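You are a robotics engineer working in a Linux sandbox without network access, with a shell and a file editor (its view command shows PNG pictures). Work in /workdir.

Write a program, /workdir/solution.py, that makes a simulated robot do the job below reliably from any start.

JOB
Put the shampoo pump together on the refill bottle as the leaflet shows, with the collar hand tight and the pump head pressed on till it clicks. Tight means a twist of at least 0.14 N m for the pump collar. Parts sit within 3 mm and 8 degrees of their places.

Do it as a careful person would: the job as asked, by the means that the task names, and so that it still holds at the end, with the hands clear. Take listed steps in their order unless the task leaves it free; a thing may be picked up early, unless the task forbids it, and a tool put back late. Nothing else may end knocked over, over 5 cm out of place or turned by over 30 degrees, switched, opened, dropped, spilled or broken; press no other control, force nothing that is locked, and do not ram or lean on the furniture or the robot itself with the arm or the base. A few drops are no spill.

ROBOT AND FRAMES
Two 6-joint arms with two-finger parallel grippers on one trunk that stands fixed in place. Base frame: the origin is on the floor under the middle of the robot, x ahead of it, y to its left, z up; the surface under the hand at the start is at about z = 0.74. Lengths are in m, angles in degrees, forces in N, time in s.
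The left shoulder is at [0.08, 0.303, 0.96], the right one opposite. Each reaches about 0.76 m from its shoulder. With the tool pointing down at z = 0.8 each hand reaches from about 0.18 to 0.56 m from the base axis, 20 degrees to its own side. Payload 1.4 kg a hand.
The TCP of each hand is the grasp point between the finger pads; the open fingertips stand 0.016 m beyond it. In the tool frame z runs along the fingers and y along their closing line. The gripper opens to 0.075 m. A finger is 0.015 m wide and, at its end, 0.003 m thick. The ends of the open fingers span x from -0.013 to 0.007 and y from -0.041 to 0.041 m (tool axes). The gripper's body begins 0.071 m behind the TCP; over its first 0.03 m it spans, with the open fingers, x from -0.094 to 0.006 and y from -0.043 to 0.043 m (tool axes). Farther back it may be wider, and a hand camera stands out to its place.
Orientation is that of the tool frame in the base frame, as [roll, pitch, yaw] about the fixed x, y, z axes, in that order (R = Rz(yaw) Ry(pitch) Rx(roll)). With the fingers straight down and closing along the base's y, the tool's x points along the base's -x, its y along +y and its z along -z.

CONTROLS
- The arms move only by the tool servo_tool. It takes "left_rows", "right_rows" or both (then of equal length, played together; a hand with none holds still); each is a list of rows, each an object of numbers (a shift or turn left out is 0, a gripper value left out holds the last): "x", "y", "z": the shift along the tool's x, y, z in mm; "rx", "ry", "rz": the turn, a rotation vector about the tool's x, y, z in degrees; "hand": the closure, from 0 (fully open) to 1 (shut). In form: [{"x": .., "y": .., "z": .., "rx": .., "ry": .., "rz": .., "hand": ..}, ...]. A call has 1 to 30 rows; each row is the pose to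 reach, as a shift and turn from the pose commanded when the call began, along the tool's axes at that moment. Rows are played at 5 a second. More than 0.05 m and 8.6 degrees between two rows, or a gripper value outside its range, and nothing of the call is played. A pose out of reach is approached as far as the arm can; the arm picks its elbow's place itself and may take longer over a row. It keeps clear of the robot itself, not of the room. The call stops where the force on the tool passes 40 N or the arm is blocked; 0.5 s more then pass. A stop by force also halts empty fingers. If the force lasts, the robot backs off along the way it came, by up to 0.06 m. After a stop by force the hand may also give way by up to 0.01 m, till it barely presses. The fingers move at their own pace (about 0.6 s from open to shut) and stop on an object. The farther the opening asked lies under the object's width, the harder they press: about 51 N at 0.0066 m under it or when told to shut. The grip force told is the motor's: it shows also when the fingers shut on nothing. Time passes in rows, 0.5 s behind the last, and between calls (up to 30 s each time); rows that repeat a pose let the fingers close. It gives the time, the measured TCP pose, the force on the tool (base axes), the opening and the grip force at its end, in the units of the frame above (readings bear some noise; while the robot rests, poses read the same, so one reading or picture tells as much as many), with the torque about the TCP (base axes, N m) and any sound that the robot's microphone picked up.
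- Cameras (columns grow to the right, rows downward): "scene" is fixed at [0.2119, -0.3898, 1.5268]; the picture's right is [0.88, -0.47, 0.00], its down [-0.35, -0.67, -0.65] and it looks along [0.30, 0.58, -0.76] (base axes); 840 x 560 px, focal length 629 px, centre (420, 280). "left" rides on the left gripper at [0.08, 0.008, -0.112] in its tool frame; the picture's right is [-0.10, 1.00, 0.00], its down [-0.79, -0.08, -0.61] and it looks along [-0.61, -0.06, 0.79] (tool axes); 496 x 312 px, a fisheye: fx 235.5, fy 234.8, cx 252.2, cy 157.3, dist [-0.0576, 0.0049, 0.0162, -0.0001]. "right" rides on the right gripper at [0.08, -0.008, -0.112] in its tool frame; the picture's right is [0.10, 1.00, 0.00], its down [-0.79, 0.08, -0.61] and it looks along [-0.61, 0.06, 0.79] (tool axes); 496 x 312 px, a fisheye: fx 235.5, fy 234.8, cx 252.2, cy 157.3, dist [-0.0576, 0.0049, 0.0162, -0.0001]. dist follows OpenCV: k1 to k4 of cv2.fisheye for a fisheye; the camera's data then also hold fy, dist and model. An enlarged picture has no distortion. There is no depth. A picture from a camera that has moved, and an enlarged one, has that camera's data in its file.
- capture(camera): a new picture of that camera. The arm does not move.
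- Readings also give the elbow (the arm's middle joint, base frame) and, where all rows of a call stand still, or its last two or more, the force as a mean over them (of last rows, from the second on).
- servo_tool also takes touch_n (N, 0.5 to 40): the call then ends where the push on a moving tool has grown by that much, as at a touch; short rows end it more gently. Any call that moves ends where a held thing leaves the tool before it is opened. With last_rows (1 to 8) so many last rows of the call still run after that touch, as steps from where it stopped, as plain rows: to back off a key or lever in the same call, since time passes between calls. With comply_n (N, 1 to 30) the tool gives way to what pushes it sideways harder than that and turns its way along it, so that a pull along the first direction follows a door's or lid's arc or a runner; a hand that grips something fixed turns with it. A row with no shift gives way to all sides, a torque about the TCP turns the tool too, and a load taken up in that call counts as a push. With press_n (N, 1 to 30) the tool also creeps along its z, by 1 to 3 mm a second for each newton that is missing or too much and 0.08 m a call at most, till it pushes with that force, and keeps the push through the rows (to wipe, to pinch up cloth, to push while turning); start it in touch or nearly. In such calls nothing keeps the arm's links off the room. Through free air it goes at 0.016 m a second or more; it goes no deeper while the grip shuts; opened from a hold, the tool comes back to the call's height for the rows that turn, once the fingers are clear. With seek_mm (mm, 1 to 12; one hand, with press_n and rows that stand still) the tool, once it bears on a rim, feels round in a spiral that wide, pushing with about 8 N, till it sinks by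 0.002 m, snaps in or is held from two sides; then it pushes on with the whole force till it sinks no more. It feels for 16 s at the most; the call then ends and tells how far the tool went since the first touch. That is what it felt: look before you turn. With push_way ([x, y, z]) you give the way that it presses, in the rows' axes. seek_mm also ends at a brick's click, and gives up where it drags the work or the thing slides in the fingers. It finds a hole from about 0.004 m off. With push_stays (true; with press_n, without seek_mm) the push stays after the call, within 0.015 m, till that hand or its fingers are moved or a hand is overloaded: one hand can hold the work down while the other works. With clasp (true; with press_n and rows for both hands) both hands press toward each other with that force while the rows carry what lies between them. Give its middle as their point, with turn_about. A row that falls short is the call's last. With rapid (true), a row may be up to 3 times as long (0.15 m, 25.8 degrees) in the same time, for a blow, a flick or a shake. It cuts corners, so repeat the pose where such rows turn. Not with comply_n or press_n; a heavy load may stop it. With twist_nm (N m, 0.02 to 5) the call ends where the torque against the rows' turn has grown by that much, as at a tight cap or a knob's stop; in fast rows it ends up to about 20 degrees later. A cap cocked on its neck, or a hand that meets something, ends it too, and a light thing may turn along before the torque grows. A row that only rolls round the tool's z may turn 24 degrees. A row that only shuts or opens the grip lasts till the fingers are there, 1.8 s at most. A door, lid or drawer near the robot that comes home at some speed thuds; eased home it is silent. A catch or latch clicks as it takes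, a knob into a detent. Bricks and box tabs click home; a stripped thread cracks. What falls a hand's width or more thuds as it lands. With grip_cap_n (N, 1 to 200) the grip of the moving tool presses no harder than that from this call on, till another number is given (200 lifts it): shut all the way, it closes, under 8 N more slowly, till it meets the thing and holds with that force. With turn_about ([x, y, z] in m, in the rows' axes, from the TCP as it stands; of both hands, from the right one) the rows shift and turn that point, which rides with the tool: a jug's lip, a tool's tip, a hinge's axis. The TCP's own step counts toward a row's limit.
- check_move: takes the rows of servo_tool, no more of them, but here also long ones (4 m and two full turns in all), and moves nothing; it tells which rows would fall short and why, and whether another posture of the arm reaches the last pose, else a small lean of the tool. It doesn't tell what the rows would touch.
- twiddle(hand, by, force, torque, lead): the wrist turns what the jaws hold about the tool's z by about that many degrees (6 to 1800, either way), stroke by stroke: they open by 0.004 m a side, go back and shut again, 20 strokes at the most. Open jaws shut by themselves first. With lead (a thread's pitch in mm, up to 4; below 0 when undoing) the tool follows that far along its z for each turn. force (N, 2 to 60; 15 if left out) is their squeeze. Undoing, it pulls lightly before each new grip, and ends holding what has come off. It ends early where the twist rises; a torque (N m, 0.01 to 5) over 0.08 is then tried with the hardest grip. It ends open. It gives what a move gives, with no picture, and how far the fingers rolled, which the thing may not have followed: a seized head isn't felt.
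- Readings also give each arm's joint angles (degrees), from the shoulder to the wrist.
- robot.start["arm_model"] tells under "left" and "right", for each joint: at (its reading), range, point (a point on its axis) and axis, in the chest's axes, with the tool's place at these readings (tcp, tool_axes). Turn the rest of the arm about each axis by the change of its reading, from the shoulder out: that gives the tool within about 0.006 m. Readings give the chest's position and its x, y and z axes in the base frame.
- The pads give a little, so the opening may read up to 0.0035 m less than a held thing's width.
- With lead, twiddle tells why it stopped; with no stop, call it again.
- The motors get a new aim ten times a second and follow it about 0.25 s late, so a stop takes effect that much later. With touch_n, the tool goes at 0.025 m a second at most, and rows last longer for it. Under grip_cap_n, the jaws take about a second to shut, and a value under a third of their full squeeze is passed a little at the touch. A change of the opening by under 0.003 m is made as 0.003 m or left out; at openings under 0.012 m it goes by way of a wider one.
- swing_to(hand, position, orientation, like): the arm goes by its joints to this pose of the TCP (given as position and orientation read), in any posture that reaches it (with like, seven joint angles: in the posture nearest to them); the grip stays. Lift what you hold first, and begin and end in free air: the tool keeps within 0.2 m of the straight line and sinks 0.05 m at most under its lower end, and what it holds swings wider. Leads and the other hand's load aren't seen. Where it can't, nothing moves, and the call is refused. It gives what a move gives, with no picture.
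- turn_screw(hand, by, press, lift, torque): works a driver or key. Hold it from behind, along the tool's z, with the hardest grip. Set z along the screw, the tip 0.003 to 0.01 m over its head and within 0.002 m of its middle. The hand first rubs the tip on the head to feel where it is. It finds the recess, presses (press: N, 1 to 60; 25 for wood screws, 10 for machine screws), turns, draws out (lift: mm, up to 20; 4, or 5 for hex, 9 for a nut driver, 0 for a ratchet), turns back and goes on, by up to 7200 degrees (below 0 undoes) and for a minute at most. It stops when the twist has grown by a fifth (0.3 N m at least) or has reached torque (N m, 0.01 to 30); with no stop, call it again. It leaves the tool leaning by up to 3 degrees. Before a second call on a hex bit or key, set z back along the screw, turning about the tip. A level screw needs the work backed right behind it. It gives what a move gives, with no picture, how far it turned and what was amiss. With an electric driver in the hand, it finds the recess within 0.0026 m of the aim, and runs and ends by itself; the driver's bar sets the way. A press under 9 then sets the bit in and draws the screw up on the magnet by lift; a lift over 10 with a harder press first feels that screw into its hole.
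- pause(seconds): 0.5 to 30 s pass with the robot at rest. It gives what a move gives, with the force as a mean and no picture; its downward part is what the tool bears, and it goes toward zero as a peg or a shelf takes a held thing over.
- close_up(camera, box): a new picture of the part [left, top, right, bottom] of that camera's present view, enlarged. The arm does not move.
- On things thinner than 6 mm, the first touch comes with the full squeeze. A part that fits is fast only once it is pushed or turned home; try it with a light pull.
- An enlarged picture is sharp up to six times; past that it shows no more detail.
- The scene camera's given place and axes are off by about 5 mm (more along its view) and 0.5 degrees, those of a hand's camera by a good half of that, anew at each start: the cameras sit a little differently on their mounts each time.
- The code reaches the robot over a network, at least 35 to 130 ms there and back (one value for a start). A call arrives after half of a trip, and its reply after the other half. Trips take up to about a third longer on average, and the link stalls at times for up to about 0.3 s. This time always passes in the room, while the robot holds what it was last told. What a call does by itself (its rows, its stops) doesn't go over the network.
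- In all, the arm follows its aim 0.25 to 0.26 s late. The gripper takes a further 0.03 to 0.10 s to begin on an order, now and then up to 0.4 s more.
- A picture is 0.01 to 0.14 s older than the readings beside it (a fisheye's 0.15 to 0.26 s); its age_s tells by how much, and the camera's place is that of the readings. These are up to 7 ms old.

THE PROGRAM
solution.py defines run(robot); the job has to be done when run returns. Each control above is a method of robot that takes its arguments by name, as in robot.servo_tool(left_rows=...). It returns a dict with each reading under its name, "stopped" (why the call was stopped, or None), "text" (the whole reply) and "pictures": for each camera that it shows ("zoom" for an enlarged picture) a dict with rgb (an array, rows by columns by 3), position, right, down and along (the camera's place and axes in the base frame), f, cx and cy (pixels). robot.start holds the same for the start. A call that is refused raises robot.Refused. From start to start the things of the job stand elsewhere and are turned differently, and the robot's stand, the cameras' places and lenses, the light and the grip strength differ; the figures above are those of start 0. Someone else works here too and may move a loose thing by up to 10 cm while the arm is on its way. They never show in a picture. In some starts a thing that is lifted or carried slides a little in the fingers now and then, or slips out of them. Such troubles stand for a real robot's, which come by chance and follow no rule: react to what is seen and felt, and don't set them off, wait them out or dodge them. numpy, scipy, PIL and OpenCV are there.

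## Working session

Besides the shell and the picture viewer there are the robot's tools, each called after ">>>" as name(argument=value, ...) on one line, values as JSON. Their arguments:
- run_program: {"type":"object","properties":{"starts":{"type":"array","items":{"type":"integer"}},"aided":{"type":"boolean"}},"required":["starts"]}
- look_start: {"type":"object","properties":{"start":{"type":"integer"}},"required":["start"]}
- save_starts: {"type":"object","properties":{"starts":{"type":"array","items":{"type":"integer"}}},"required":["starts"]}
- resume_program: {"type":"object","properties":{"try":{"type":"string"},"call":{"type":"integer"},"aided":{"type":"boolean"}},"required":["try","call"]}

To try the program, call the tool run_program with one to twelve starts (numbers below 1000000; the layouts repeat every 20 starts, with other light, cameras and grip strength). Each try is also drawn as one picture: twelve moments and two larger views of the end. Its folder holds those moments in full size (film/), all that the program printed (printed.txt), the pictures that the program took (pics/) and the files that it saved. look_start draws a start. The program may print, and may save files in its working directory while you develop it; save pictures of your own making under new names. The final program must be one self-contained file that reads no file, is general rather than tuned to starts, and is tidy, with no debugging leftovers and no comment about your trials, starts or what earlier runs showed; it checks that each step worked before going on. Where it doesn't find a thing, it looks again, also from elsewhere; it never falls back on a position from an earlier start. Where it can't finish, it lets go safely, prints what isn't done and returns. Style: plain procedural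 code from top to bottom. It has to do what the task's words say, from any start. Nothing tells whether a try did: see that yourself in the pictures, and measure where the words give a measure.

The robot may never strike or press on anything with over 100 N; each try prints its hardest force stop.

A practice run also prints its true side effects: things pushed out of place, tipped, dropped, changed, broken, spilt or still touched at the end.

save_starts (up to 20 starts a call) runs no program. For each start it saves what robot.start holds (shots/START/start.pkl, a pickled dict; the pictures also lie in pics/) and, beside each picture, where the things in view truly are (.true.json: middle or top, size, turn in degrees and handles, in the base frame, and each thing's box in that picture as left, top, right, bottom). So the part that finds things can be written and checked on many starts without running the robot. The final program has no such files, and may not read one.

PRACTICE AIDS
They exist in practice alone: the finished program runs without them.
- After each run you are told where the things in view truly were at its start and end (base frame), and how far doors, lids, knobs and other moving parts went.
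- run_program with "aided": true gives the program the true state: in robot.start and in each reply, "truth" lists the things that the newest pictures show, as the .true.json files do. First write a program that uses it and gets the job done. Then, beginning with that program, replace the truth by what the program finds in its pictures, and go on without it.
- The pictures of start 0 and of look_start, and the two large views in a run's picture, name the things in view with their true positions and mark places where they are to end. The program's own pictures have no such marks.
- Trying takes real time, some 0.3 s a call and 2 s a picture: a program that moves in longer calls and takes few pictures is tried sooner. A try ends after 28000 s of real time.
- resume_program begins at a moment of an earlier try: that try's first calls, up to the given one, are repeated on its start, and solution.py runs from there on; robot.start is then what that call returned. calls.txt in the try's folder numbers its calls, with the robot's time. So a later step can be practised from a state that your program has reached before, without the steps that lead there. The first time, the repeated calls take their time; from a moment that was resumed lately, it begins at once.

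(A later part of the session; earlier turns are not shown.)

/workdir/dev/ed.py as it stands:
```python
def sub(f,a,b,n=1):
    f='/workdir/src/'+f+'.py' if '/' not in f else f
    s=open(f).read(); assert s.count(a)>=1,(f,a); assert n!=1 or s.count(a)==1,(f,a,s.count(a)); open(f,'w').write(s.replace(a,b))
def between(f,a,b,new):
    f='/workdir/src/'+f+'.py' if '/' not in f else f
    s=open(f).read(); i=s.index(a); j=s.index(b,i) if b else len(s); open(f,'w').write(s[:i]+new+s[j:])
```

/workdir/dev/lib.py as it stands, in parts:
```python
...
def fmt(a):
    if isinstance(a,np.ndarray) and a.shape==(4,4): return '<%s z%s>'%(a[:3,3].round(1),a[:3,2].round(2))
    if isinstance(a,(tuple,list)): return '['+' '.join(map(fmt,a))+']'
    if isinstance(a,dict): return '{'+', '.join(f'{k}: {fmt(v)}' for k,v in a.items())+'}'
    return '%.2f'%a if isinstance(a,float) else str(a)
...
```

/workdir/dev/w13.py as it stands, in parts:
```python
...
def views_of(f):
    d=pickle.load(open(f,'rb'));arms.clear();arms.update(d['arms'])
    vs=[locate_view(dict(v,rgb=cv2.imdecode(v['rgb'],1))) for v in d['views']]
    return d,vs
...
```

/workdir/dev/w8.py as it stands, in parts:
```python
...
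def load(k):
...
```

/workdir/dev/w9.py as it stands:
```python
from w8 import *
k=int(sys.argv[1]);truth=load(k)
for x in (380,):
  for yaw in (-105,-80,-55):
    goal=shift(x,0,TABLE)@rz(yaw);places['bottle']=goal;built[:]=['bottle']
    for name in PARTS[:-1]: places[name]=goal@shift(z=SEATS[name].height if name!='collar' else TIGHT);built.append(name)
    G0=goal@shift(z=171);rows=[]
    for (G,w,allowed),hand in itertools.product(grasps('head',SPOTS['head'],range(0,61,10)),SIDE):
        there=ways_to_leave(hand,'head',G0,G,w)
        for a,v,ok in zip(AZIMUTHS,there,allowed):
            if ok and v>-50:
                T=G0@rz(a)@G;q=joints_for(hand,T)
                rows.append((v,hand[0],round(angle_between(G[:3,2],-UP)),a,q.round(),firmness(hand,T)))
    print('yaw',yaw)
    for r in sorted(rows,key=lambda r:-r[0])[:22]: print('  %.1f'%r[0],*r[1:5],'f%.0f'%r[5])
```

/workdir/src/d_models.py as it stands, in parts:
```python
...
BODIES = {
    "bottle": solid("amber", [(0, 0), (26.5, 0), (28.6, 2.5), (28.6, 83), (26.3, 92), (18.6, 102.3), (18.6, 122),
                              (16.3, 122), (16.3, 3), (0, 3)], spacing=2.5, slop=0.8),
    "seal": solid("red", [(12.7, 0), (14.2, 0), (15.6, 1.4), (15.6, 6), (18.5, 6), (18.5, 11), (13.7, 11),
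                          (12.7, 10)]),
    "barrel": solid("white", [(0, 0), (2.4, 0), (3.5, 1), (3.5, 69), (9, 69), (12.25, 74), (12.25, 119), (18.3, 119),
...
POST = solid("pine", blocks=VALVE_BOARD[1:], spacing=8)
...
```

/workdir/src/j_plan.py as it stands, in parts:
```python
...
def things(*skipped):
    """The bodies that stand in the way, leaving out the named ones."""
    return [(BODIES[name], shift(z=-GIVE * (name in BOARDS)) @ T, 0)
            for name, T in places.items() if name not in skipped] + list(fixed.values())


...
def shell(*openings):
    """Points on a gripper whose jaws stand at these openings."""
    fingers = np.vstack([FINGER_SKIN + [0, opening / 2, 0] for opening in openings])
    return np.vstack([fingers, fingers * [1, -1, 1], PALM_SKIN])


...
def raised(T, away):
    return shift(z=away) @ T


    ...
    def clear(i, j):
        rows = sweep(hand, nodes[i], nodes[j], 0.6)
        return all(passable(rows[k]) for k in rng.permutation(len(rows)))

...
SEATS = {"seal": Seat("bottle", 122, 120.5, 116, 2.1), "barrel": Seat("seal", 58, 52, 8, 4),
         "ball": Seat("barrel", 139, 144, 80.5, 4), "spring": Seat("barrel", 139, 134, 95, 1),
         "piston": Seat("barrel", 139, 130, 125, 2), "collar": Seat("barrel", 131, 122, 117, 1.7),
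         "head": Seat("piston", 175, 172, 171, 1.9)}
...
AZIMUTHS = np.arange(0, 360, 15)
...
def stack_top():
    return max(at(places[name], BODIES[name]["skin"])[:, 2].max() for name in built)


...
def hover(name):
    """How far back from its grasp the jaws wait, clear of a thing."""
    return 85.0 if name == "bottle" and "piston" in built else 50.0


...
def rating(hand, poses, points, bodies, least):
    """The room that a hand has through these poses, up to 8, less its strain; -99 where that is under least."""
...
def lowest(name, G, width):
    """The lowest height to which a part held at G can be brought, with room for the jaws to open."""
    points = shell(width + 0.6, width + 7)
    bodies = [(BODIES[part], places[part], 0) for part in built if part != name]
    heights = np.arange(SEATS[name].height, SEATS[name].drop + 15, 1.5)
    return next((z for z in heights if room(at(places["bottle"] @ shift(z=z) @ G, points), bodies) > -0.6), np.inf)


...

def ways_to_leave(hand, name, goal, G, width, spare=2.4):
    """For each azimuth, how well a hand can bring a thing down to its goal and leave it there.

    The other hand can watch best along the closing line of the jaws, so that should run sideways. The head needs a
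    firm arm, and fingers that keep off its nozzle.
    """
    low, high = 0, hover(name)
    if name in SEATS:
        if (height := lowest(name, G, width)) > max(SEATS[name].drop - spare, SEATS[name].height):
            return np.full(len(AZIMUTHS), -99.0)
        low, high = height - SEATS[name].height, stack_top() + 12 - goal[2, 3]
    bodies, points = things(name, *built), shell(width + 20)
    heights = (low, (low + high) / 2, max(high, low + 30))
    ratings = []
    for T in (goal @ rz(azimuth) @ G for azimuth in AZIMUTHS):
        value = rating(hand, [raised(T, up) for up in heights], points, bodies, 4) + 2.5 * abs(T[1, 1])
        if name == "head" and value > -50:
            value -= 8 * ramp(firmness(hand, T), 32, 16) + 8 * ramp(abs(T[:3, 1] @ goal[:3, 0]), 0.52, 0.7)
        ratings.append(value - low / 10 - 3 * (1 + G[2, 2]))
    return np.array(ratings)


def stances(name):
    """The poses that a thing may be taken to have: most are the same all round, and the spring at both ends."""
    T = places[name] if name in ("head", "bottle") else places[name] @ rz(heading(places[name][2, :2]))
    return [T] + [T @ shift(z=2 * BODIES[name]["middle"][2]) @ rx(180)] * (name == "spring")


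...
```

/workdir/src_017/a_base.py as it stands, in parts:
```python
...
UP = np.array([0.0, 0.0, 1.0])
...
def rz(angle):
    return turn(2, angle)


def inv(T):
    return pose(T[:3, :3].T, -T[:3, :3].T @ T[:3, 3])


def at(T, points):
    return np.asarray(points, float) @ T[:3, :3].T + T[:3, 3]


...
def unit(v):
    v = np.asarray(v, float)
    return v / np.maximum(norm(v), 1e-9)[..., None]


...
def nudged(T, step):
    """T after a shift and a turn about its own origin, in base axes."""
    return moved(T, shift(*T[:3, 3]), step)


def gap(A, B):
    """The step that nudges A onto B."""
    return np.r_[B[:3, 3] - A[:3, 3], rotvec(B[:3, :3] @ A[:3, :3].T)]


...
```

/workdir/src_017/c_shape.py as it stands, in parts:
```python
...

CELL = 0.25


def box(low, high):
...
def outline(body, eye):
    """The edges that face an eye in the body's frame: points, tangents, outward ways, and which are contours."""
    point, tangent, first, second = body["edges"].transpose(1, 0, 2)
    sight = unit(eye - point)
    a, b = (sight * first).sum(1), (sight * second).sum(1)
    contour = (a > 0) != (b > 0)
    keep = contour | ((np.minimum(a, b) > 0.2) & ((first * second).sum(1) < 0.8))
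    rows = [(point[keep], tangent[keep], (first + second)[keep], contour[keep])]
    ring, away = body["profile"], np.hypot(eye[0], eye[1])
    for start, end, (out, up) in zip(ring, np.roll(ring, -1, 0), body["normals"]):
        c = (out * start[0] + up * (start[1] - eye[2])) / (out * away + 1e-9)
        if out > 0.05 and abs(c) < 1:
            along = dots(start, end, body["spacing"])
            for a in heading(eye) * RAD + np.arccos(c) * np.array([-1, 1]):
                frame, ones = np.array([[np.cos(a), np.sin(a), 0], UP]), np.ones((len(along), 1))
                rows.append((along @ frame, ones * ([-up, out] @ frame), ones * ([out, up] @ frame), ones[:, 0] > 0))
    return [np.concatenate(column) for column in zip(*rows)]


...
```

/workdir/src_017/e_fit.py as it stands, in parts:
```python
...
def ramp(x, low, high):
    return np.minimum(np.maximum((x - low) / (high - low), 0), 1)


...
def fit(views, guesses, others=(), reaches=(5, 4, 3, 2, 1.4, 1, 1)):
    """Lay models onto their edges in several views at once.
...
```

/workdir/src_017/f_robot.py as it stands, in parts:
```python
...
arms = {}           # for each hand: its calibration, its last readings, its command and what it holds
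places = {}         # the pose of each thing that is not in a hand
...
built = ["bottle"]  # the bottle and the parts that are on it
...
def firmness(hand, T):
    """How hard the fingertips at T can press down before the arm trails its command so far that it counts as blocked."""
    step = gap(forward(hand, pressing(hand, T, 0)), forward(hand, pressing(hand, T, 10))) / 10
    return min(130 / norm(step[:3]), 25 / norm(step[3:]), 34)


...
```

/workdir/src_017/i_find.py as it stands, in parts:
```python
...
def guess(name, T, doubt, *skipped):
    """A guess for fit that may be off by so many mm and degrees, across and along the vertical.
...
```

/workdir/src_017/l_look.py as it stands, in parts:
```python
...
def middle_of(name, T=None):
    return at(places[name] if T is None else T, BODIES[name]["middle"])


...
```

```bash
cd /workdir; PYTHONPATH=dev python3 - <<'E'
from ed import *
sub('c_shape','''    rows = [(point[keep], tangent[keep], (first + second)[keep], contour[keep])]
''','''    if body["colour"] == "black":  # a glossy wall that is seen at a glance mirrors what lies beyond it
        keep &= (np.maximum(a, b) > 0.35) | (sight[:, 2] < GLANCE)
    rows = [(point[keep], tangent[keep], (first + second)[keep], contour[keep])]
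''')
sub('c_shape','CELL = 0.25\n','CELL = 0.25\nGLANCE = 0.92\n')
E
cd dev; cat > w16.py <<'E'
from w13 import *
ims=[]
for f in sorted(glob.glob('../runs/017_start*/ov/*fit_bottle*.pkl')):
    if not ('head' in f or 'collar' in f): continue
    d=pickle.load(open(f,'rb'))
    B=d['guesses']['bottle'][1];v=d['views'][0];steep=unit(v['T'][:3,3]-at(B,120*UP))[2]
    if steep<.92: continue
    print(f[17:],'%.3f'%steep,end=' ')
    d,vs=views_of(f);name=list(d['guesses'])[-1]
    others=[(BODIES[n] if n!='post' else POST,U,mm) for n,U,mm in d['others'] if n]
    places.clear();places.update(d['places']);built[:]=d['built']
    gs={n:(guess('bottle',x[1],np.ones(4),*list(d['guesses'])[1:])[0] if n=='bottle' else BODIES[n],*x[1:]) for n,x in d['guesses'].items()}
    c=np.array(d['truth']['refill bottle']['centre'])*1e3
    for GLANCE in (2,.92):
        poses,sup,_=fit(vs,gs,others)
        print('|',(at(inv(d['gauge']),middle_of('bottle',poses['bottle']))-c).round(1),'%.2f %.2f'%(sup['bottle'],sup[name]),end=' ')
    print(flush=True)
E
timeout 550 python3 w16.py | head -120
```

```text
62/ov/0603_fit_bottle_piston_head.pkl 0.928 | [1.5 0.3 2.9] 0.85 0.68 | [1.5 0.3 2.9] 0.85 0.68 
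62/ov/0606_fit_bottle_piston_head.pkl 0.927 | [ 3.2 -0.5  3.3] 0.82 0.71 | [ 3.2 -0.5  3.3] 0.82 0.71 
62/ov/0612_fit_bottle_piston_head.pkl 0.925 | [ 3.1 -0.7  3.5] 0.81 0.69 | [ 3.1 -0.7  3.5] 0.81 0.69 
65/ov/0540_fit_bottle_piston_head.pkl 0.963 | [0.6 0.8 1.7] 0.83 0.64 | [0.6 0.8 1.7] 0.83 0.64 
65/ov/0543_fit_bottle_piston_head.pkl 0.969 | [ 2.1 -0.6  1.7] 0.83 0.64 | [ 2.1 -0.6  1.7] 0.83 0.64 
65/ov/0549_fit_bottle_piston_head.pkl 0.970 | [ 2.1 -0.9  1.6] 0.85 0.61 | [ 2.1 -0.9  1.6] 0.85 0.61 
65/ov/0555_fit_bottle_piston_head.pkl 0.966 | [ 2.5 -0.8  1.2] 0.87 0.62 | [ 2.5 -0.8  1.2] 0.87 0.62 
65/ov/0558_fit_bottle_piston_head.pkl 0.964 | [ 2.1 -0.9  0.8] 0.87 0.64 | [ 2.1 -0.9  0.8] 0.87 0.64 
65/ov/0561_fit_bottle_piston_head.pkl 0.965 | [ 2.4 -0.8  0.8] 0.87 0.65 | [ 2.4 -0.8  0.8] 0.87 0.65 
65/ov/0564_fit_bottle_piston_head.pkl 0.965 | [ 1.1 -0.1  0.8] 0.81 0.63 | [ 1.1 -0.1  0.8] 0.81 0.63 
65/ov/0567_fit_bottle_piston_head.pkl 0.964 | [0.8 0.4 0.2] 0.85 0.65 | [0.8 0.4 0.2] 0.85 0.65 
65/ov/0570_fit_bottle_piston_head.pkl 0.967 | [0.9 0.1 0.5] 0.89 0.64 | [0.9 0.1 0.5] 0.89 0.64 
65/ov/0575_fit_bottle_piston_head.pkl 0.968 | [1.4 0.5 0.7] 0.89 0.62 | [1.4 0.5 0.7] 0.89 0.62 
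65/ov/0578_fit_bottle_piston_head.pkl 0.964 | [1.  0.4 0.5] 0.88 0.66 | [1.  0.4 0.5] 0.88 0.66 
65/ov/0581_fit_bottle_piston_head.pkl 0.965 | [1.  0.6 0.8] 0.88 0.65 | [1.  0.6 0.8] 0.88 0.65 
65/ov/0587_fit_bottle_piston_head.pkl 0.966 | [1.4 0.2 0.5] 0.86 0.62 | [1.4 0.2 0.5] 0.86 0.62 
65/ov/0590_fit_bottle_piston_head.pkl 0.964 | [1.3 0.4 0.2] 0.86 0.66 | [1.3 0.4 0.2] 0.86 0.66 
65/ov/0593_fit_bottle_piston_head.pkl 0.962 | [1.1 0.5 0.3] 0.84 0.63 | [1.1 0.5 0.3] 0.84 0.63 
65/ov/0596_fit_bottle_piston_head.pkl 0.963 | [1.  0.2 0.2] 0.84 0.62 | [1.  0.2 0.2] 0.84 0.62 
65/ov/0599_fit_bottle_piston_head.pkl 0.963 | [ 1.7 -0.   0.2] 0.81 0.61 | [ 1.7 -0.   0.2] 0.81 0.61 
65/ov/0605_fit_bottle_piston_head.pkl 0.962 | [1.8 0.2 0.5] 0.81 0.60 | [1.8 0.2 0.5] 0.81 0.60 
65/ov/0608_fit_bottle_piston_head.pkl 0.961 | [ 1.4 -0.2  0.7] 0.83 0.63 | [ 1.4 -0.2  0.7] 0.83 0.63 
65/ov/0611_fit_bottle_piston_head.pkl 0.962 | [1.4 0.2 0.4] 0.80 0.62 | [1.4 0.2 0.4] 0.80 0.62 
65/ov/0614_fit_bottle_piston_head.pkl 0.968 | [ 2.4 -1.   0.8] 0.86 0.61 | [ 2.4 -1.   0.8] 0.86 0.61 
65/ov/0619_fit_bottle_piston_head.pkl 0.970 | [ 2.4 -1.1  0.2] 0.86 0.65 | [ 2.4 -1.1  0.2] 0.86 0.65 
65/ov/0624_fit_bottle_piston_head.pkl 0.972 | [ 2.2 -0.9  0.6] 0.85 0.67 | [ 2.2 -0.9  0.6] 0.85 0.67 
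65/ov/0627_fit_bottle_piston_head.pkl 0.969 | [ 1.8 -0.6  0.2] 0.84 0.66 | [ 1.8 -0.6  0.2] 0.84 0.66 
65/ov/0630_fit_bottle_piston_head.pkl 0.968 | [ 2.1 -0.7  0.5] 0.84 0.64 | [ 2.1 -0.7  0.5] 0.84 0.64 
65/ov/0633_fit_bottle_piston_head.pkl 0.966 | [1.3 0.3 0.2] 0.86 0.63 | [1.3 0.3 0.2] 0.86 0.63 
65/ov/0639_fit_bottle_piston_head.pkl 0.967 | [1.  0.4 0.5] 0.85 0.65 | [1.  0.4 0.5] 0.85 0.65 
65/ov/0643_fit_bottle_piston_head.pkl 0.968 | [0.9 0.6 0.5] 0.86 0.65 | [0.9 0.6 0.5] 0.86 0.65 
65/ov/0646_fit_bottle_piston_head.pkl 0.967 | [0.9 0.7 0.5] 0.84 0.65 | [0.9 0.7 0.5] 0.84 0.65 
65/ov/0649_fit_bottle_piston_head.pkl 0.964 | [0.7 0.7 0.2] 0.87 0.65 | [0.7 0.7 0.2] 0.87 0.65 
65/ov/0674_fit_bottle_piston_head.pkl 0.967 | [0.7 0.9 0.9] 0.85 0.70 | [0.7 0.9 0.9] 0.85 0.70 
65/ov/0677_fit_bottle_piston_head.pkl 0.969 | [ 2.5 -0.7  1.1] 0.79 0.71 | [ 2.5 -0.7  1.1] 0.79 0.71 
65/ov/0681_fit_bottle_piston_head.pkl 0.967 | [ 2.1 -0.3  1. ] 0.79 0.72 | [ 2.1 -0.3  1. ] 0.79 0.72 
65/ov/0685_fit_bottle_piston_head.pkl 0.965 | [ 2.3 -0.9  1.1] 0.78 0.71 | [ 2.3 -0.9  1.1] 0.78 0.71 
65/ov/0688_fit_bottle_piston_head.pkl 0.963 | [ 2.3 -1.   0.5] 0.78 0.69 | [ 2.3 -1.   0.5] 0.78 0.69 
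65/ov/0691_fit_bottle_piston_head.pkl 0.963 | [ 2.1 -0.9  0.7] 0.78 0.74 | [ 2.1 -0.9  0.7] 0.78 0.74 
65/ov/0694_fit_bottle_piston_head.pkl 0.965 | [ 3.  -1.2  0.2] 0.79 0.73 | [ 3.  -1.2  0.2] 0.79 0.73 
65/ov/0698_fit_bottle_piston_head.pkl 0.966 | [ 2.5 -1.1  0.3] 0.80 0.69 | [ 2.5 -1.1  0.3] 0.80 0.69 
65/ov/0701_fit_bottle_piston_head.pkl 0.964 | [ 2.4 -1.2  0.2] 0.76 0.71 | [ 2.4 -1.2  0.2] 0.76 0.71 
65/ov/0704_fit_bottle_piston_head.pkl 0.966 | [ 2.5 -1.3  0.7] 0.80 0.73 | [ 2.5 -1.3  0.7] 0.80 0.73 
65/ov/0710_fit_bottle_piston_head.pkl 0.966 | [ 2.8 -1.7  0.5] 0.81 0.69 | [ 2.8 -1.7  0.5] 0.81 0.69 
65/ov/0713_fit_bottle_piston_head.pkl 0.965 | [ 2.3 -1.5  0. ] 0.80 0.69 | [ 2.3 -1.5  0. ] 0.80 0.69 
65/ov/0716_fit_bottle_piston_head.pkl 0.966 | [ 2.5 -0.9  0.3] 0.79 0.70 | [ 2.5 -0.9  0.3] 0.79 0.70 
65/ov/0719_fit_bottle_piston_head.pkl 0.965 | [1.1 0.5 0.5] 0.78 0.69 | [1.1 0.5 0.5] 0.78 0.69 
65/ov/0725_fit_bottle_piston_head.pkl 0.966 | [1.1 0.2 0.5] 0.78 0.71 | [1.1 0.2 0.5] 0.78 0.71 
65/ov/0728_fit_bottle_piston_head.pkl 0.964 | [1.  0.3 0.4] 0.80 0.72 | [1.  0.3 0.4] 0.80 0.72 
65/ov/0731_fit_bottle_piston_head.pkl 0.966 | [1.5 0.2 0.6] 0.79 0.70 | [1.5 0.2 0.6] 0.79 0.70 
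65/ov/0737_fit_bottle_piston_head.pkl 0.965 | [ 1.4 -0.1  0.7] 0.82 0.68 | [ 1.4 -0.1  0.7] 0.82 0.68 
65/ov/0743_fit_bottle_piston_head.pkl 0.966 | [ 1.7 -0.2  0.6] 0.80 0.70 | [ 1.7 -0.2  0.6] 0.80 0.70 
65/ov/0749_fit_bottle_piston_head.pkl 0.965 | [1.5 0.  0.5] 0.81 0.69 | [1.5 0.  0.5] 0.81 0.69 
65/ov/0754_fit_bottle_piston_head.pkl 0.965 | [1.4 0.3 0.6] 0.81 0.70 | [1.4 0.3 0.6] 0.81 0.70 
65/ov/0757_fit_bottle_piston_head.pkl 0.964 | [1.1 0.3 0.3] 0.80 0.69 | [1.1 0.3 0.3] 0.80 0.69 
65/ov/0760_fit_bottle_piston_head.pkl 0.965 | [1.2 0.2 0.8] 0.81 0.70 | [1.2 0.2 0.8] 0.81 0.70 
65/ov/0763_fit_bottle_piston_head.pkl 0.968 | [ 2.7 -1.2  0.4] 0.81 0.70 | [ 2.7 -1.2  0.4] 0.81 0.70 
65/ov/0766_fit_bottle_piston_head.pkl 0.969 | [1.3 0.6 0.7] 0.81 0.71 | [1.3 0.6 0.7] 0.81 0.71 
65/ov/0772_fit_bottle_piston_head.pkl 0.968 | [1.2 0.3 0.6] 0.80 0.68 | [1.2 0.3 0.6] 0.80 0.68 
65/ov/0775_fit_bottle_piston_head.pkl 0.965 | [0.8 0.4 0.4] 0.79 0.72 | [0.8 0.4 0.4] 0.79 0.72 
65/ov/0778_fit_bottle_piston_head.pkl 0.967 | [1.1 0.3 0.9] 0.83 0.71 | [1.1 0.3 0.9] 0.83 0.71 
65/ov/0784_fit_bottle_piston_head.pkl 0.967 | [1.7 0.1 0.9] 0.82 0.71 | [1.7 0.1 0.9] 0.82 0.71 
65/ov/0787_fit_bottle_piston_head.pkl 0.965 | [1.1 0.1 0.7] 0.80 0.69 | [1.1 0.1 0.7] 0.80 0.69 
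65/ov/0812_fit_bottle_piston_head.pkl 0.971 | [0.5 0.7 1.7] 0.93 0.71 | [0.5 0.7 1.7] 0.93 0.71 
65/ov/0815_fit_bottle_piston_head.pkl 0.969 | [0.3 1.2 1.2] 0.89 0.72 | [0.3 1.2 1.2] 0.89 0.72 
65/ov/0821_fit_bottle_piston_head.pkl 0.969 | [0.6 0.7 1.2] 0.88 0.76 | [0.6 0.7 1.2] 0.88 0.76 
65/ov/0824_fit_bottle_piston_head.pkl 0.968 | [0.9 0.8 1.2] 0.89 0.73 | [0.9 0.8 1.2] 0.89 0.73 
65/ov/0827_fit_bottle_piston_head.pkl 0.967 | [0.8 0.5 0.9] 0.88 0.74 | [0.8 0.5 0.9] 0.88 0.74 
65/ov/0843_fit_bottle_piston_head.pkl 0.966 | [ 1.4 -0.   1.1] 0.88 0.72 | [ 1.4 -0.   1.1] 0.88 0.72 
65/ov/0846_fit_bottle_piston_head.pkl 0.958 | [1.  0.5 1. ] 0.88 0.75 | [1.  0.5 1. ] 0.88 0.75 
65/ov/0851_fit_bottle_piston_head.pkl 0.966 | [0.6 0.6 3.5] 0.86 0.63 | [0.6 0.6 3.5] 0.86 0.63 
66/ov/0374_fit_bottle_collar.pkl 0.920 | [-1.3  2.   1.4] 0.83 0.70 | [-1.3  2.   1.4] 0.83 0.70 
70/ov/0371_fit_bottle_collar.pkl 0.924 | [0.8 3.  1.7] 0.80 0.70 | [0.8 3.  1.7] 0.80 0.70 
70/ov/0510_fit_bottle_piston_head.pkl 0.939 | [-1.7 -0.2  1.4] 0.84 0.70 | [-1.7 -0.2  1.4] 0.84 0.70 
70/ov/0513_fit_bottle_piston_head.pkl 0.944 | [-1.6 -0.5  1.6] 0.79 0.61 | [-1.6 -0.5  1.6] 0.79 0.61 
70/ov/0519_fit_bottle_piston_head.pkl 0.947 | [-1.3 -0.8  1.8] 0.82 0.66 | [-1.3 -0.8  1.8] 0.82 0.66 
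70/ov/0522_fit_bottle_piston_head.pkl 0.943 | [-0.9 -1.4  1. ] 0.79 0.76 | [-0.9 -1.4  1. ] 0.79 0.76 
70/ov/0532_fit_bottle_piston_head.pkl 0.941 | [-0.6 -1.   1.5] 0.80 0.74 | [-0.6 -1.   1.5] 0.80 0.74 
70/ov/0535_fit_bottle_piston_head.pkl 0.964 | [-2.  -1.3  1.3] 0.81 0.72 | [-2.  -1.3  1.3] 0.81 0.72 
70/ov/0540_fit_bottle_piston_head.pkl 0.976 | [-2.1 -2.5  0.8] 0.84 0.55 | [-2.1 -2.5  0.8] 0.84 0.55 
73/ov/0492_fit_bottle_piston_head.pkl 0.927 | [1.6 0.5 1.9] 0.79 0.78 | [1.6 0.5 1.9] 0.79 0.78 
73/ov/0495_fit_bottle_piston_head.pkl 0.930 | [ 3.4 -0.8  1.9] 0.79 0.79 | [ 3.4 -0.8  1.9] 0.79 0.79 
73/ov/0499_fit_bottle_piston_head.pkl 0.929 | [ 3.3 -0.5  1.7] 0.78 0.82 | [ 3.3 -0.5  1.7] 0.78 0.82 
73/ov/0502_fit_bottle_piston_head.pkl 0.926 | [ 3.  -0.6  0.7] 0.80 0.80 | [ 3.  -0.6  0.7] 0.80 0.80 
73/ov/0505_fit_bottle_piston_head.pkl 0.930 | [ 3.6 -0.4  1.7] 0.78 0.82 | [ 3.6 -0.4  1.7] 0.78 0.82 
73/ov/0511_fit_bottle_piston_head.pkl 0.931 | [ 3.6 -0.8  1.4] 0.77 0.80 | [ 3.6 -0.8  1.4] 0.77 0.80 
73/ov/0517_fit_bottle_piston_head.pkl 0.932 | [ 3.4 -0.4  1.4] 0.78 0.77 | [ 3.4 -0.4  1.4] 0.78 0.77 
73/ov/0523_fit_bottle_piston_head.pkl 0.933 | [ 3.5 -0.8  1.3] 0.78 0.80 | [ 3.5 -0.8  1.3] 0.78 0.80 
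73/ov/0526_fit_bottle_piston_head.pkl 0.926 | [ 3.1 -0.8  0.5] 0.80 0.81 | [ 3.1 -0.8  0.5] 0.80 0.81 
73/ov/0539_fit_bottle_piston_head.pkl 0.922 | [ 2.7 -0.   1.2] 0.79 0.83 | [ 2.7 -0.   1.2] 0.79 0.83 
73/ov/0550_fit_bottle_piston_head.pkl 0.927 | [1.2 0.6 1.9] 0.80 0.71 | [1.2 0.6 1.9] 0.80 0.71 
76/ov/0391_fit_bottle_collar.pkl 0.925 | [-1.4  2.3  0.6] 0.83 0.72 | [-1.4  2.3  0.6] 0.83 0.72 
76/ov/0565_fit_bottle_piston_head.pkl 0.946 | [0.9 4.2 5.3] 0.64 0.58 | [0.9 4.2 5.3] 0.64 0.58 
```

```bash
cd /workdir/dev; grep -E "^(57[058]|564|567) .*compare" ../runs/017_start65/log.txt | cut -c1-420; cat > w17.py <<'E'
from w13 import *
import lib
for c in (540,543,555,558,578,627):
    f=glob.glob('../runs/017_start65/ov/%04d*.pkl'%c)[0];d,vs=views_of(f)
    cc=np.array(d['truth']['refill bottle']['centre'])*1e3;e=lambda T:(at(inv(d['gauge']),middle_of('bottle',T))-cc).round(1)
    print(c,'guess',e(d['guesses']['bottle'][1]),d['guesses']['bottle'][3],'stored',e(d['result'][0]['bottle']),d['result'][0]['bottle'][:3,2],d['result'][1])
    print('    collar rel',fmt(inv(d['places']['bottle'])@d['places']['collar']), 'cams',[gap(v['T'],d['result'][2][v['stand']]).round(1) for v in vs])
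E
python3 w17.py
```

```text
564 955s compare head {bottle: 0.69, piston: 0.81, head: 0.59} [-1.92  0.72 -0.22 -0.05  0.05  0.  ] [-1.63  1.37 -0.84 -0.   -0.18 -0.  ] [ 0.12 -0.03  0.15 -0.07 -0.16  0.02] cam [ 2.1  -1.57 -0.78]
567 958s compare head {bottle: 0.68, piston: 0.89, head: 0.62} [-0.32  0.3  -0.35 -0.11  0.12 -0.  ] [-0.35  0.31 -0.8  -0.59 -0.28 -0.  ] [ 0.07  0.23  0.14  0.44 -0.43  0.06] cam [ 1.91 -1.05 -1.37]
570 961s compare head {bottle: 0.70, piston: 0.88, head: 0.62} [-0.86  0.15  0.25 -0.14  0.11 -0.  ] [-0.49  0.47 -0.19 -0.3   0.45  0.  ] [-0.09 -0.24 -0.42 -0.36  0.52 -0.02] cam [ 1.35 -0.04 -0.66]
575 965s compare head {bottle: 0.69, piston: 0.89, head: 0.63} [ 0.21 -0.37  0.26 -0.06  0.05 -0.  ] [ 0.22  0.24 -0.19  0.4   0.11 -0.  ] [ 0.16 -0.08 -0.23 -0.14 -0.37  0.15] cam [ 1.55 -0.67 -0.47]
578 968s compare head {bottle: 0.70, piston: 0.98, head: 0.62} [-0.2  -1.02 -0.39 -0.07  0.08  0.  ] [ 0.19 -0.48 -0.01  0.46  1.97  0.  ] [-0.12  0.18  0.39  0.27  0.14 -1.88] cam [ 1.61 -1.77 -1.06]
540 guess [-1.7  2.   1.8] [2.5  2.5  2.   0.3  0.3  0.01] stored [0.6 0.7 1.4] [0. 0. 1.] {'bottle': np.float64(0.7889591775010997), 'piston': np.float64(0.8972999597572641), 'head': np.float64(0.6368446331193164)}
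    collar rel <[ -0.   0. 108.] z[0. 0. 1.]> cams [array([-0., -0.,  0., -0.,  0., -0.]), array([ 0.8,  2.6, -0. ,  0.1, -0.1,  0. ])]
543 guess [0.8 0.8 1.4] [1.5  1.5  1.2  0.18 0.18 0.01] stored [ 2.1 -0.6  1.4] [0. 0. 1.] {'bottle': np.float64(0.7779860910600203), 'piston': np.float64(0.8969719340835792), 'head': np.float64(0.6462505163948463)}
    collar rel <[  0.   0. 108.] z[0. 0. 1.]> cams [array([-0.1,  0. ,  0. ,  0. ,  0. , -0. ]), array([ 1.8,  1.2, -0.2,  0. , -0.1,  0. ])]
555 guess [ 4.1 -3.6  1.1] [1.5  1.5  1.2  0.18 0.18 0.01] stored [ 4.4 -3.9  1. ] [0. 0. 1.] {'bottle': np.float64(0.7183301357484853), 'piston': np.float64(0.8546825579496674), 'head': np.float64(0.5959179716254219)}
    collar rel <[ -0.  -0. 108.] z[0. 0. 1.]> cams [array([-0.,  0.,  0.,  0.,  0., -0.]), array([ 3.8, -2.1, -0.4,  0. , -0.2,  0.1])]
558 guess [ 4.5 -3.9  1. ] [2.   2.   1.6  0.24 0.24 0.01] stored [ 3.8 -4.9  0.4] [0. 0. 1.] {'bottle': np.float64(0.7068021344611812), 'piston': np.float64(0.9043243738596298), 'head': np.float64(0.6368000478760438)}
    collar rel <[ -0.  -0. 108.] z[0. 0. 1.]> cams [array([-0.,  0.,  0.,  0.,  0.,  0.]), array([ 3.2, -2.9, -0.9,  0.1, -0.2,  0.1])]
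578 guess [ 2.3 -2.6  0.5] [2.   2.   1.6  0.24 0.24 0.01] stored [ 2.2 -3.6  0.1] [0. 0. 1.] {'bottle': np.float64(0.6986177937939096), 'piston': np.float64(0.9797131350906032), 'head': np.float64(0.6190730435442189)}
    collar rel <[ -0.  -0. 108.] z[0. 0. 1.]> cams [array([0., 0., 0., 0., 0., 0.]), array([ 1.6, -1.8, -1.1,  0. , -0.2,  0. ])]
627 guess [ 2.3 -0.9  0.6] [2.   2.   1.6  0.24 0.24 0.01] stored [ 2.9 -3.9 -0.2] [0. 0. 1.] {'bottle': np.float64(0.6785057791409503), 'piston': np.float64(0.9686422522475079), 'head': np.float64(0.6036963620101754)}
    collar rel <[ -0.  -0. 108.] z[0. 0. 1.]> cams [array([-0. ,  0.1,  0. ,  0. ,  0. ,  0. ]), array([ 1.8, -2.6, -1.6,  0.1, -0.2,  0.1])]
```

```bash
cd /workdir; PYTHONPATH=dev python3 - <<'E'
from ed import *
sub('c_shape','CELL = 0.25\nGLANCE = 0.92\n','CELL = 0.25\n')
sub('c_shape','(sight[:, 2] < GLANCE)','(sight[:, 2] < 0.92)')
between('j_plan','def ways_to_leave(','def stances(','''def drawbacks(hand, T, nozzle):
    """A penalty for pressing the head on with the jaws at T.

    That takes a firm arm with room to tip, fingers that keep off the nozzle, and a camera that sees under the head.
    """
    tipped = [nudged(T, turn) for turn in 4.5 * np.vstack([np.eye(6)[3:5], -np.eye(6)[3:5]])]
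    return (8 * ramp(firmness(hand, T), 32, 16) + 5 * (rating(hand, tipped, shell(28), [], 4) < -50)
            + 8 * ramp(abs(T[:3, 1] @ nozzle), 0.52, 0.7) + 4 * ramp(-(T @ arms[hand]["mount"])[2, 2], 0.7, 0.9))


def ways_to_leave(hand, name, goal, G, width, spare=2.4):
    """For each azimuth, how well a hand can bring a thing down to its goal and leave it there.

    The other hand can watch best along the closing line of the jaws, so that should run sideways.
    """
    low, high = 0, hover(name)
    if name in SEATS:
        if (height := lowest(name, G, width)) > max(SEATS[name].drop - spare, SEATS[name].height):
            return np.full(len(AZIMUTHS), -99.0)
        low, high = height - SEATS[name].height, stack_top() + 12 - goal[2, 3]
    bodies, points = things(name, *built), shell(width + 20)
    heights = (low, (low + high) / 2, max(high, low + 30))
    ratings = []
    for T in (goal @ rz(azimuth) @ G for azimuth in AZIMUTHS):
        value = rating(hand, [raised(T, up) for up in heights], points, bodies, 4) + 2.5 * abs(T[1, 1])
        if name == "head" and value > -50:
            value -= drawbacks(hand, T, goal[:3, 0])
        ratings.append(value - low / 10 - 3 * (1 + G[2, 2]))
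    return np.array(ratings)


''')
E
cd dev; sed -i 's/range(0,61,10)/range(-60,61,10)/; s/round(angle_between(G\[:3,2\],-UP))/round(-np.degrees(np.arcsin(G[0,2])))/; s/\[:22\]/[:14]/' w9.py; python3 w9.py 5; sed -n 1,25p ed.py
```

```text
yaw -105
  9.0 r -10 150 [42. 39. 60. 71. 89. -4.] f34
  8.7 r -20 150 [42. 28. 79. 54. 88. -3.] f30
  8.5 r -10 165 [ 42.  40.  60.  72.  86. -18.] f34
  8.4 l -20 0 [ 41.  34.  69.  67.  72. -63.] f33
  8.4 l -20 345 [ 41.  37.  64.  74.  70. -79.] f34
  8.4 l -30 345 [ 37.  35.  68.  72.  60. -82.] f32
  8.3 r -20 165 [ 41.  29.  78.  55.  83. -18.] f30
  8.3 r -20 210 [ 40.  34.  68.  69.  71. -64.] f34
  8.2 r -20 180 [ 40.  30.  76.  58.  78. -33.] f31
  7.9 l -10 30 [ 44.  39.  60.  71.  85. -31.] f34
  7.8 r -20 195 [ 40.  32.  73.  63.  74. -49.] f33
  7.7 r -10 180 [ 43.  40.  60.  73.  84. -32.] f34
  7.6 l -10 0 [ 45.  39.  60.  75.  81. -60.] f34
  7.4 r -30 210 [ 36.  30.  76.  62.  61. -67.] f30
yaw -80
  9.0 l -10 30 [44. 39. 60. 70. 89. -6.] f34
  8.5 l -20 330 [ 41.  35.  68.  69.  71. -68.] f34
  8.4 r -30 195 [ 35.  34.  70.  70.  60. -78.] f33
  8.4 l -10 15 [ 44.  39.  60.  70.  86. -21.] f34
  8.3 r -20 195 [ 39.  37.  65.  74.  70. -75.] f34
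  8.2 r -20 180 [ 40.  33.  70.  67.  72. -59.] f34
  8.2 r -20 150 [ 41.  29.  77.  57.  80. -28.] f31
  8.0 r -20 165 [ 40.  31.  74.  61.  75. -44.] f32
  8.0 r -10 150 [ 42.  40.  60.  73.  85. -28.] f34
  7.8 l -20 345 [ 42.  32.  72.  63.  74. -52.] f32
  7.7 l -10 330 [ 45.  39.  60.  76.  81. -65.] f34
  7.6 l -10 0 [ 45.  39.  60.  72.  84. -35.] f34
  7.6 l -20 30 [43. 28. 79. 52. 87. -7.] f28
  7.5 l -30 330 [ 37.  31.  74.  64.  61. -71.] f30
yaw -55
  9.9 r -30 30 [ 48.  32.  74.  66. 118.  71.] f32
  9.7 r -20 30 [ 44.  35.  68.  71. 108.  68.] f34
  9.5 l -10 30 [43. 40. 60. 70. 93. 18.] f34
  9.3 l -10 15 [44. 39. 60. 70. 90.  3.] f34
  8.8 l -10 0 [ 44.  39.  60.  70.  88. -11.] f34
  8.5 l -20 30 [45. 28. 78. 54. 96. 18.] f29
  8.3 r -20 165 [ 39.  35.  67.  72.  70. -70.] f34
  8.2 r -30 165 [ 36.  32.  73.  66.  60. -73.] f31
  8.1 l -10 345 [ 44.  39.  60.  71.  85. -26.] f34
  8.1 r -40 30 [ 52.  30.  79.  61. 128.  73.] f29
  8.0 r -20 150 [ 40.  33.  71.  65.  73. -54.] f33
  7.9 l -20 15 [44. 28. 79. 52. 91.  3.] f28
  7.5 l -20 0 [ 43.  28.  79.  53.  86. -11.] f29
  7.4 l -10 330 [ 45.  39.  60.  72.  83. -40.] f34
def sub(f,a,b,n=1):
    f='/workdir/src/'+f+'.py' if '/' not in f else f
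    s=open(f).read(); assert s.count(a)>=1,(f,a); assert n!=1 or s.count(a)==1,(f,a,s.count(a)); open(f,'w').write(s.replace(a,b))
def between(f,a,b,new):
    f='/workdir/src/'+f+'.py' if '/' not in f else f
    s=open(f).read(); i=s.index(a); j=s.index(b,i) if b else len(s); open(f,'w').write(s[:i]+new+s[j:])
```

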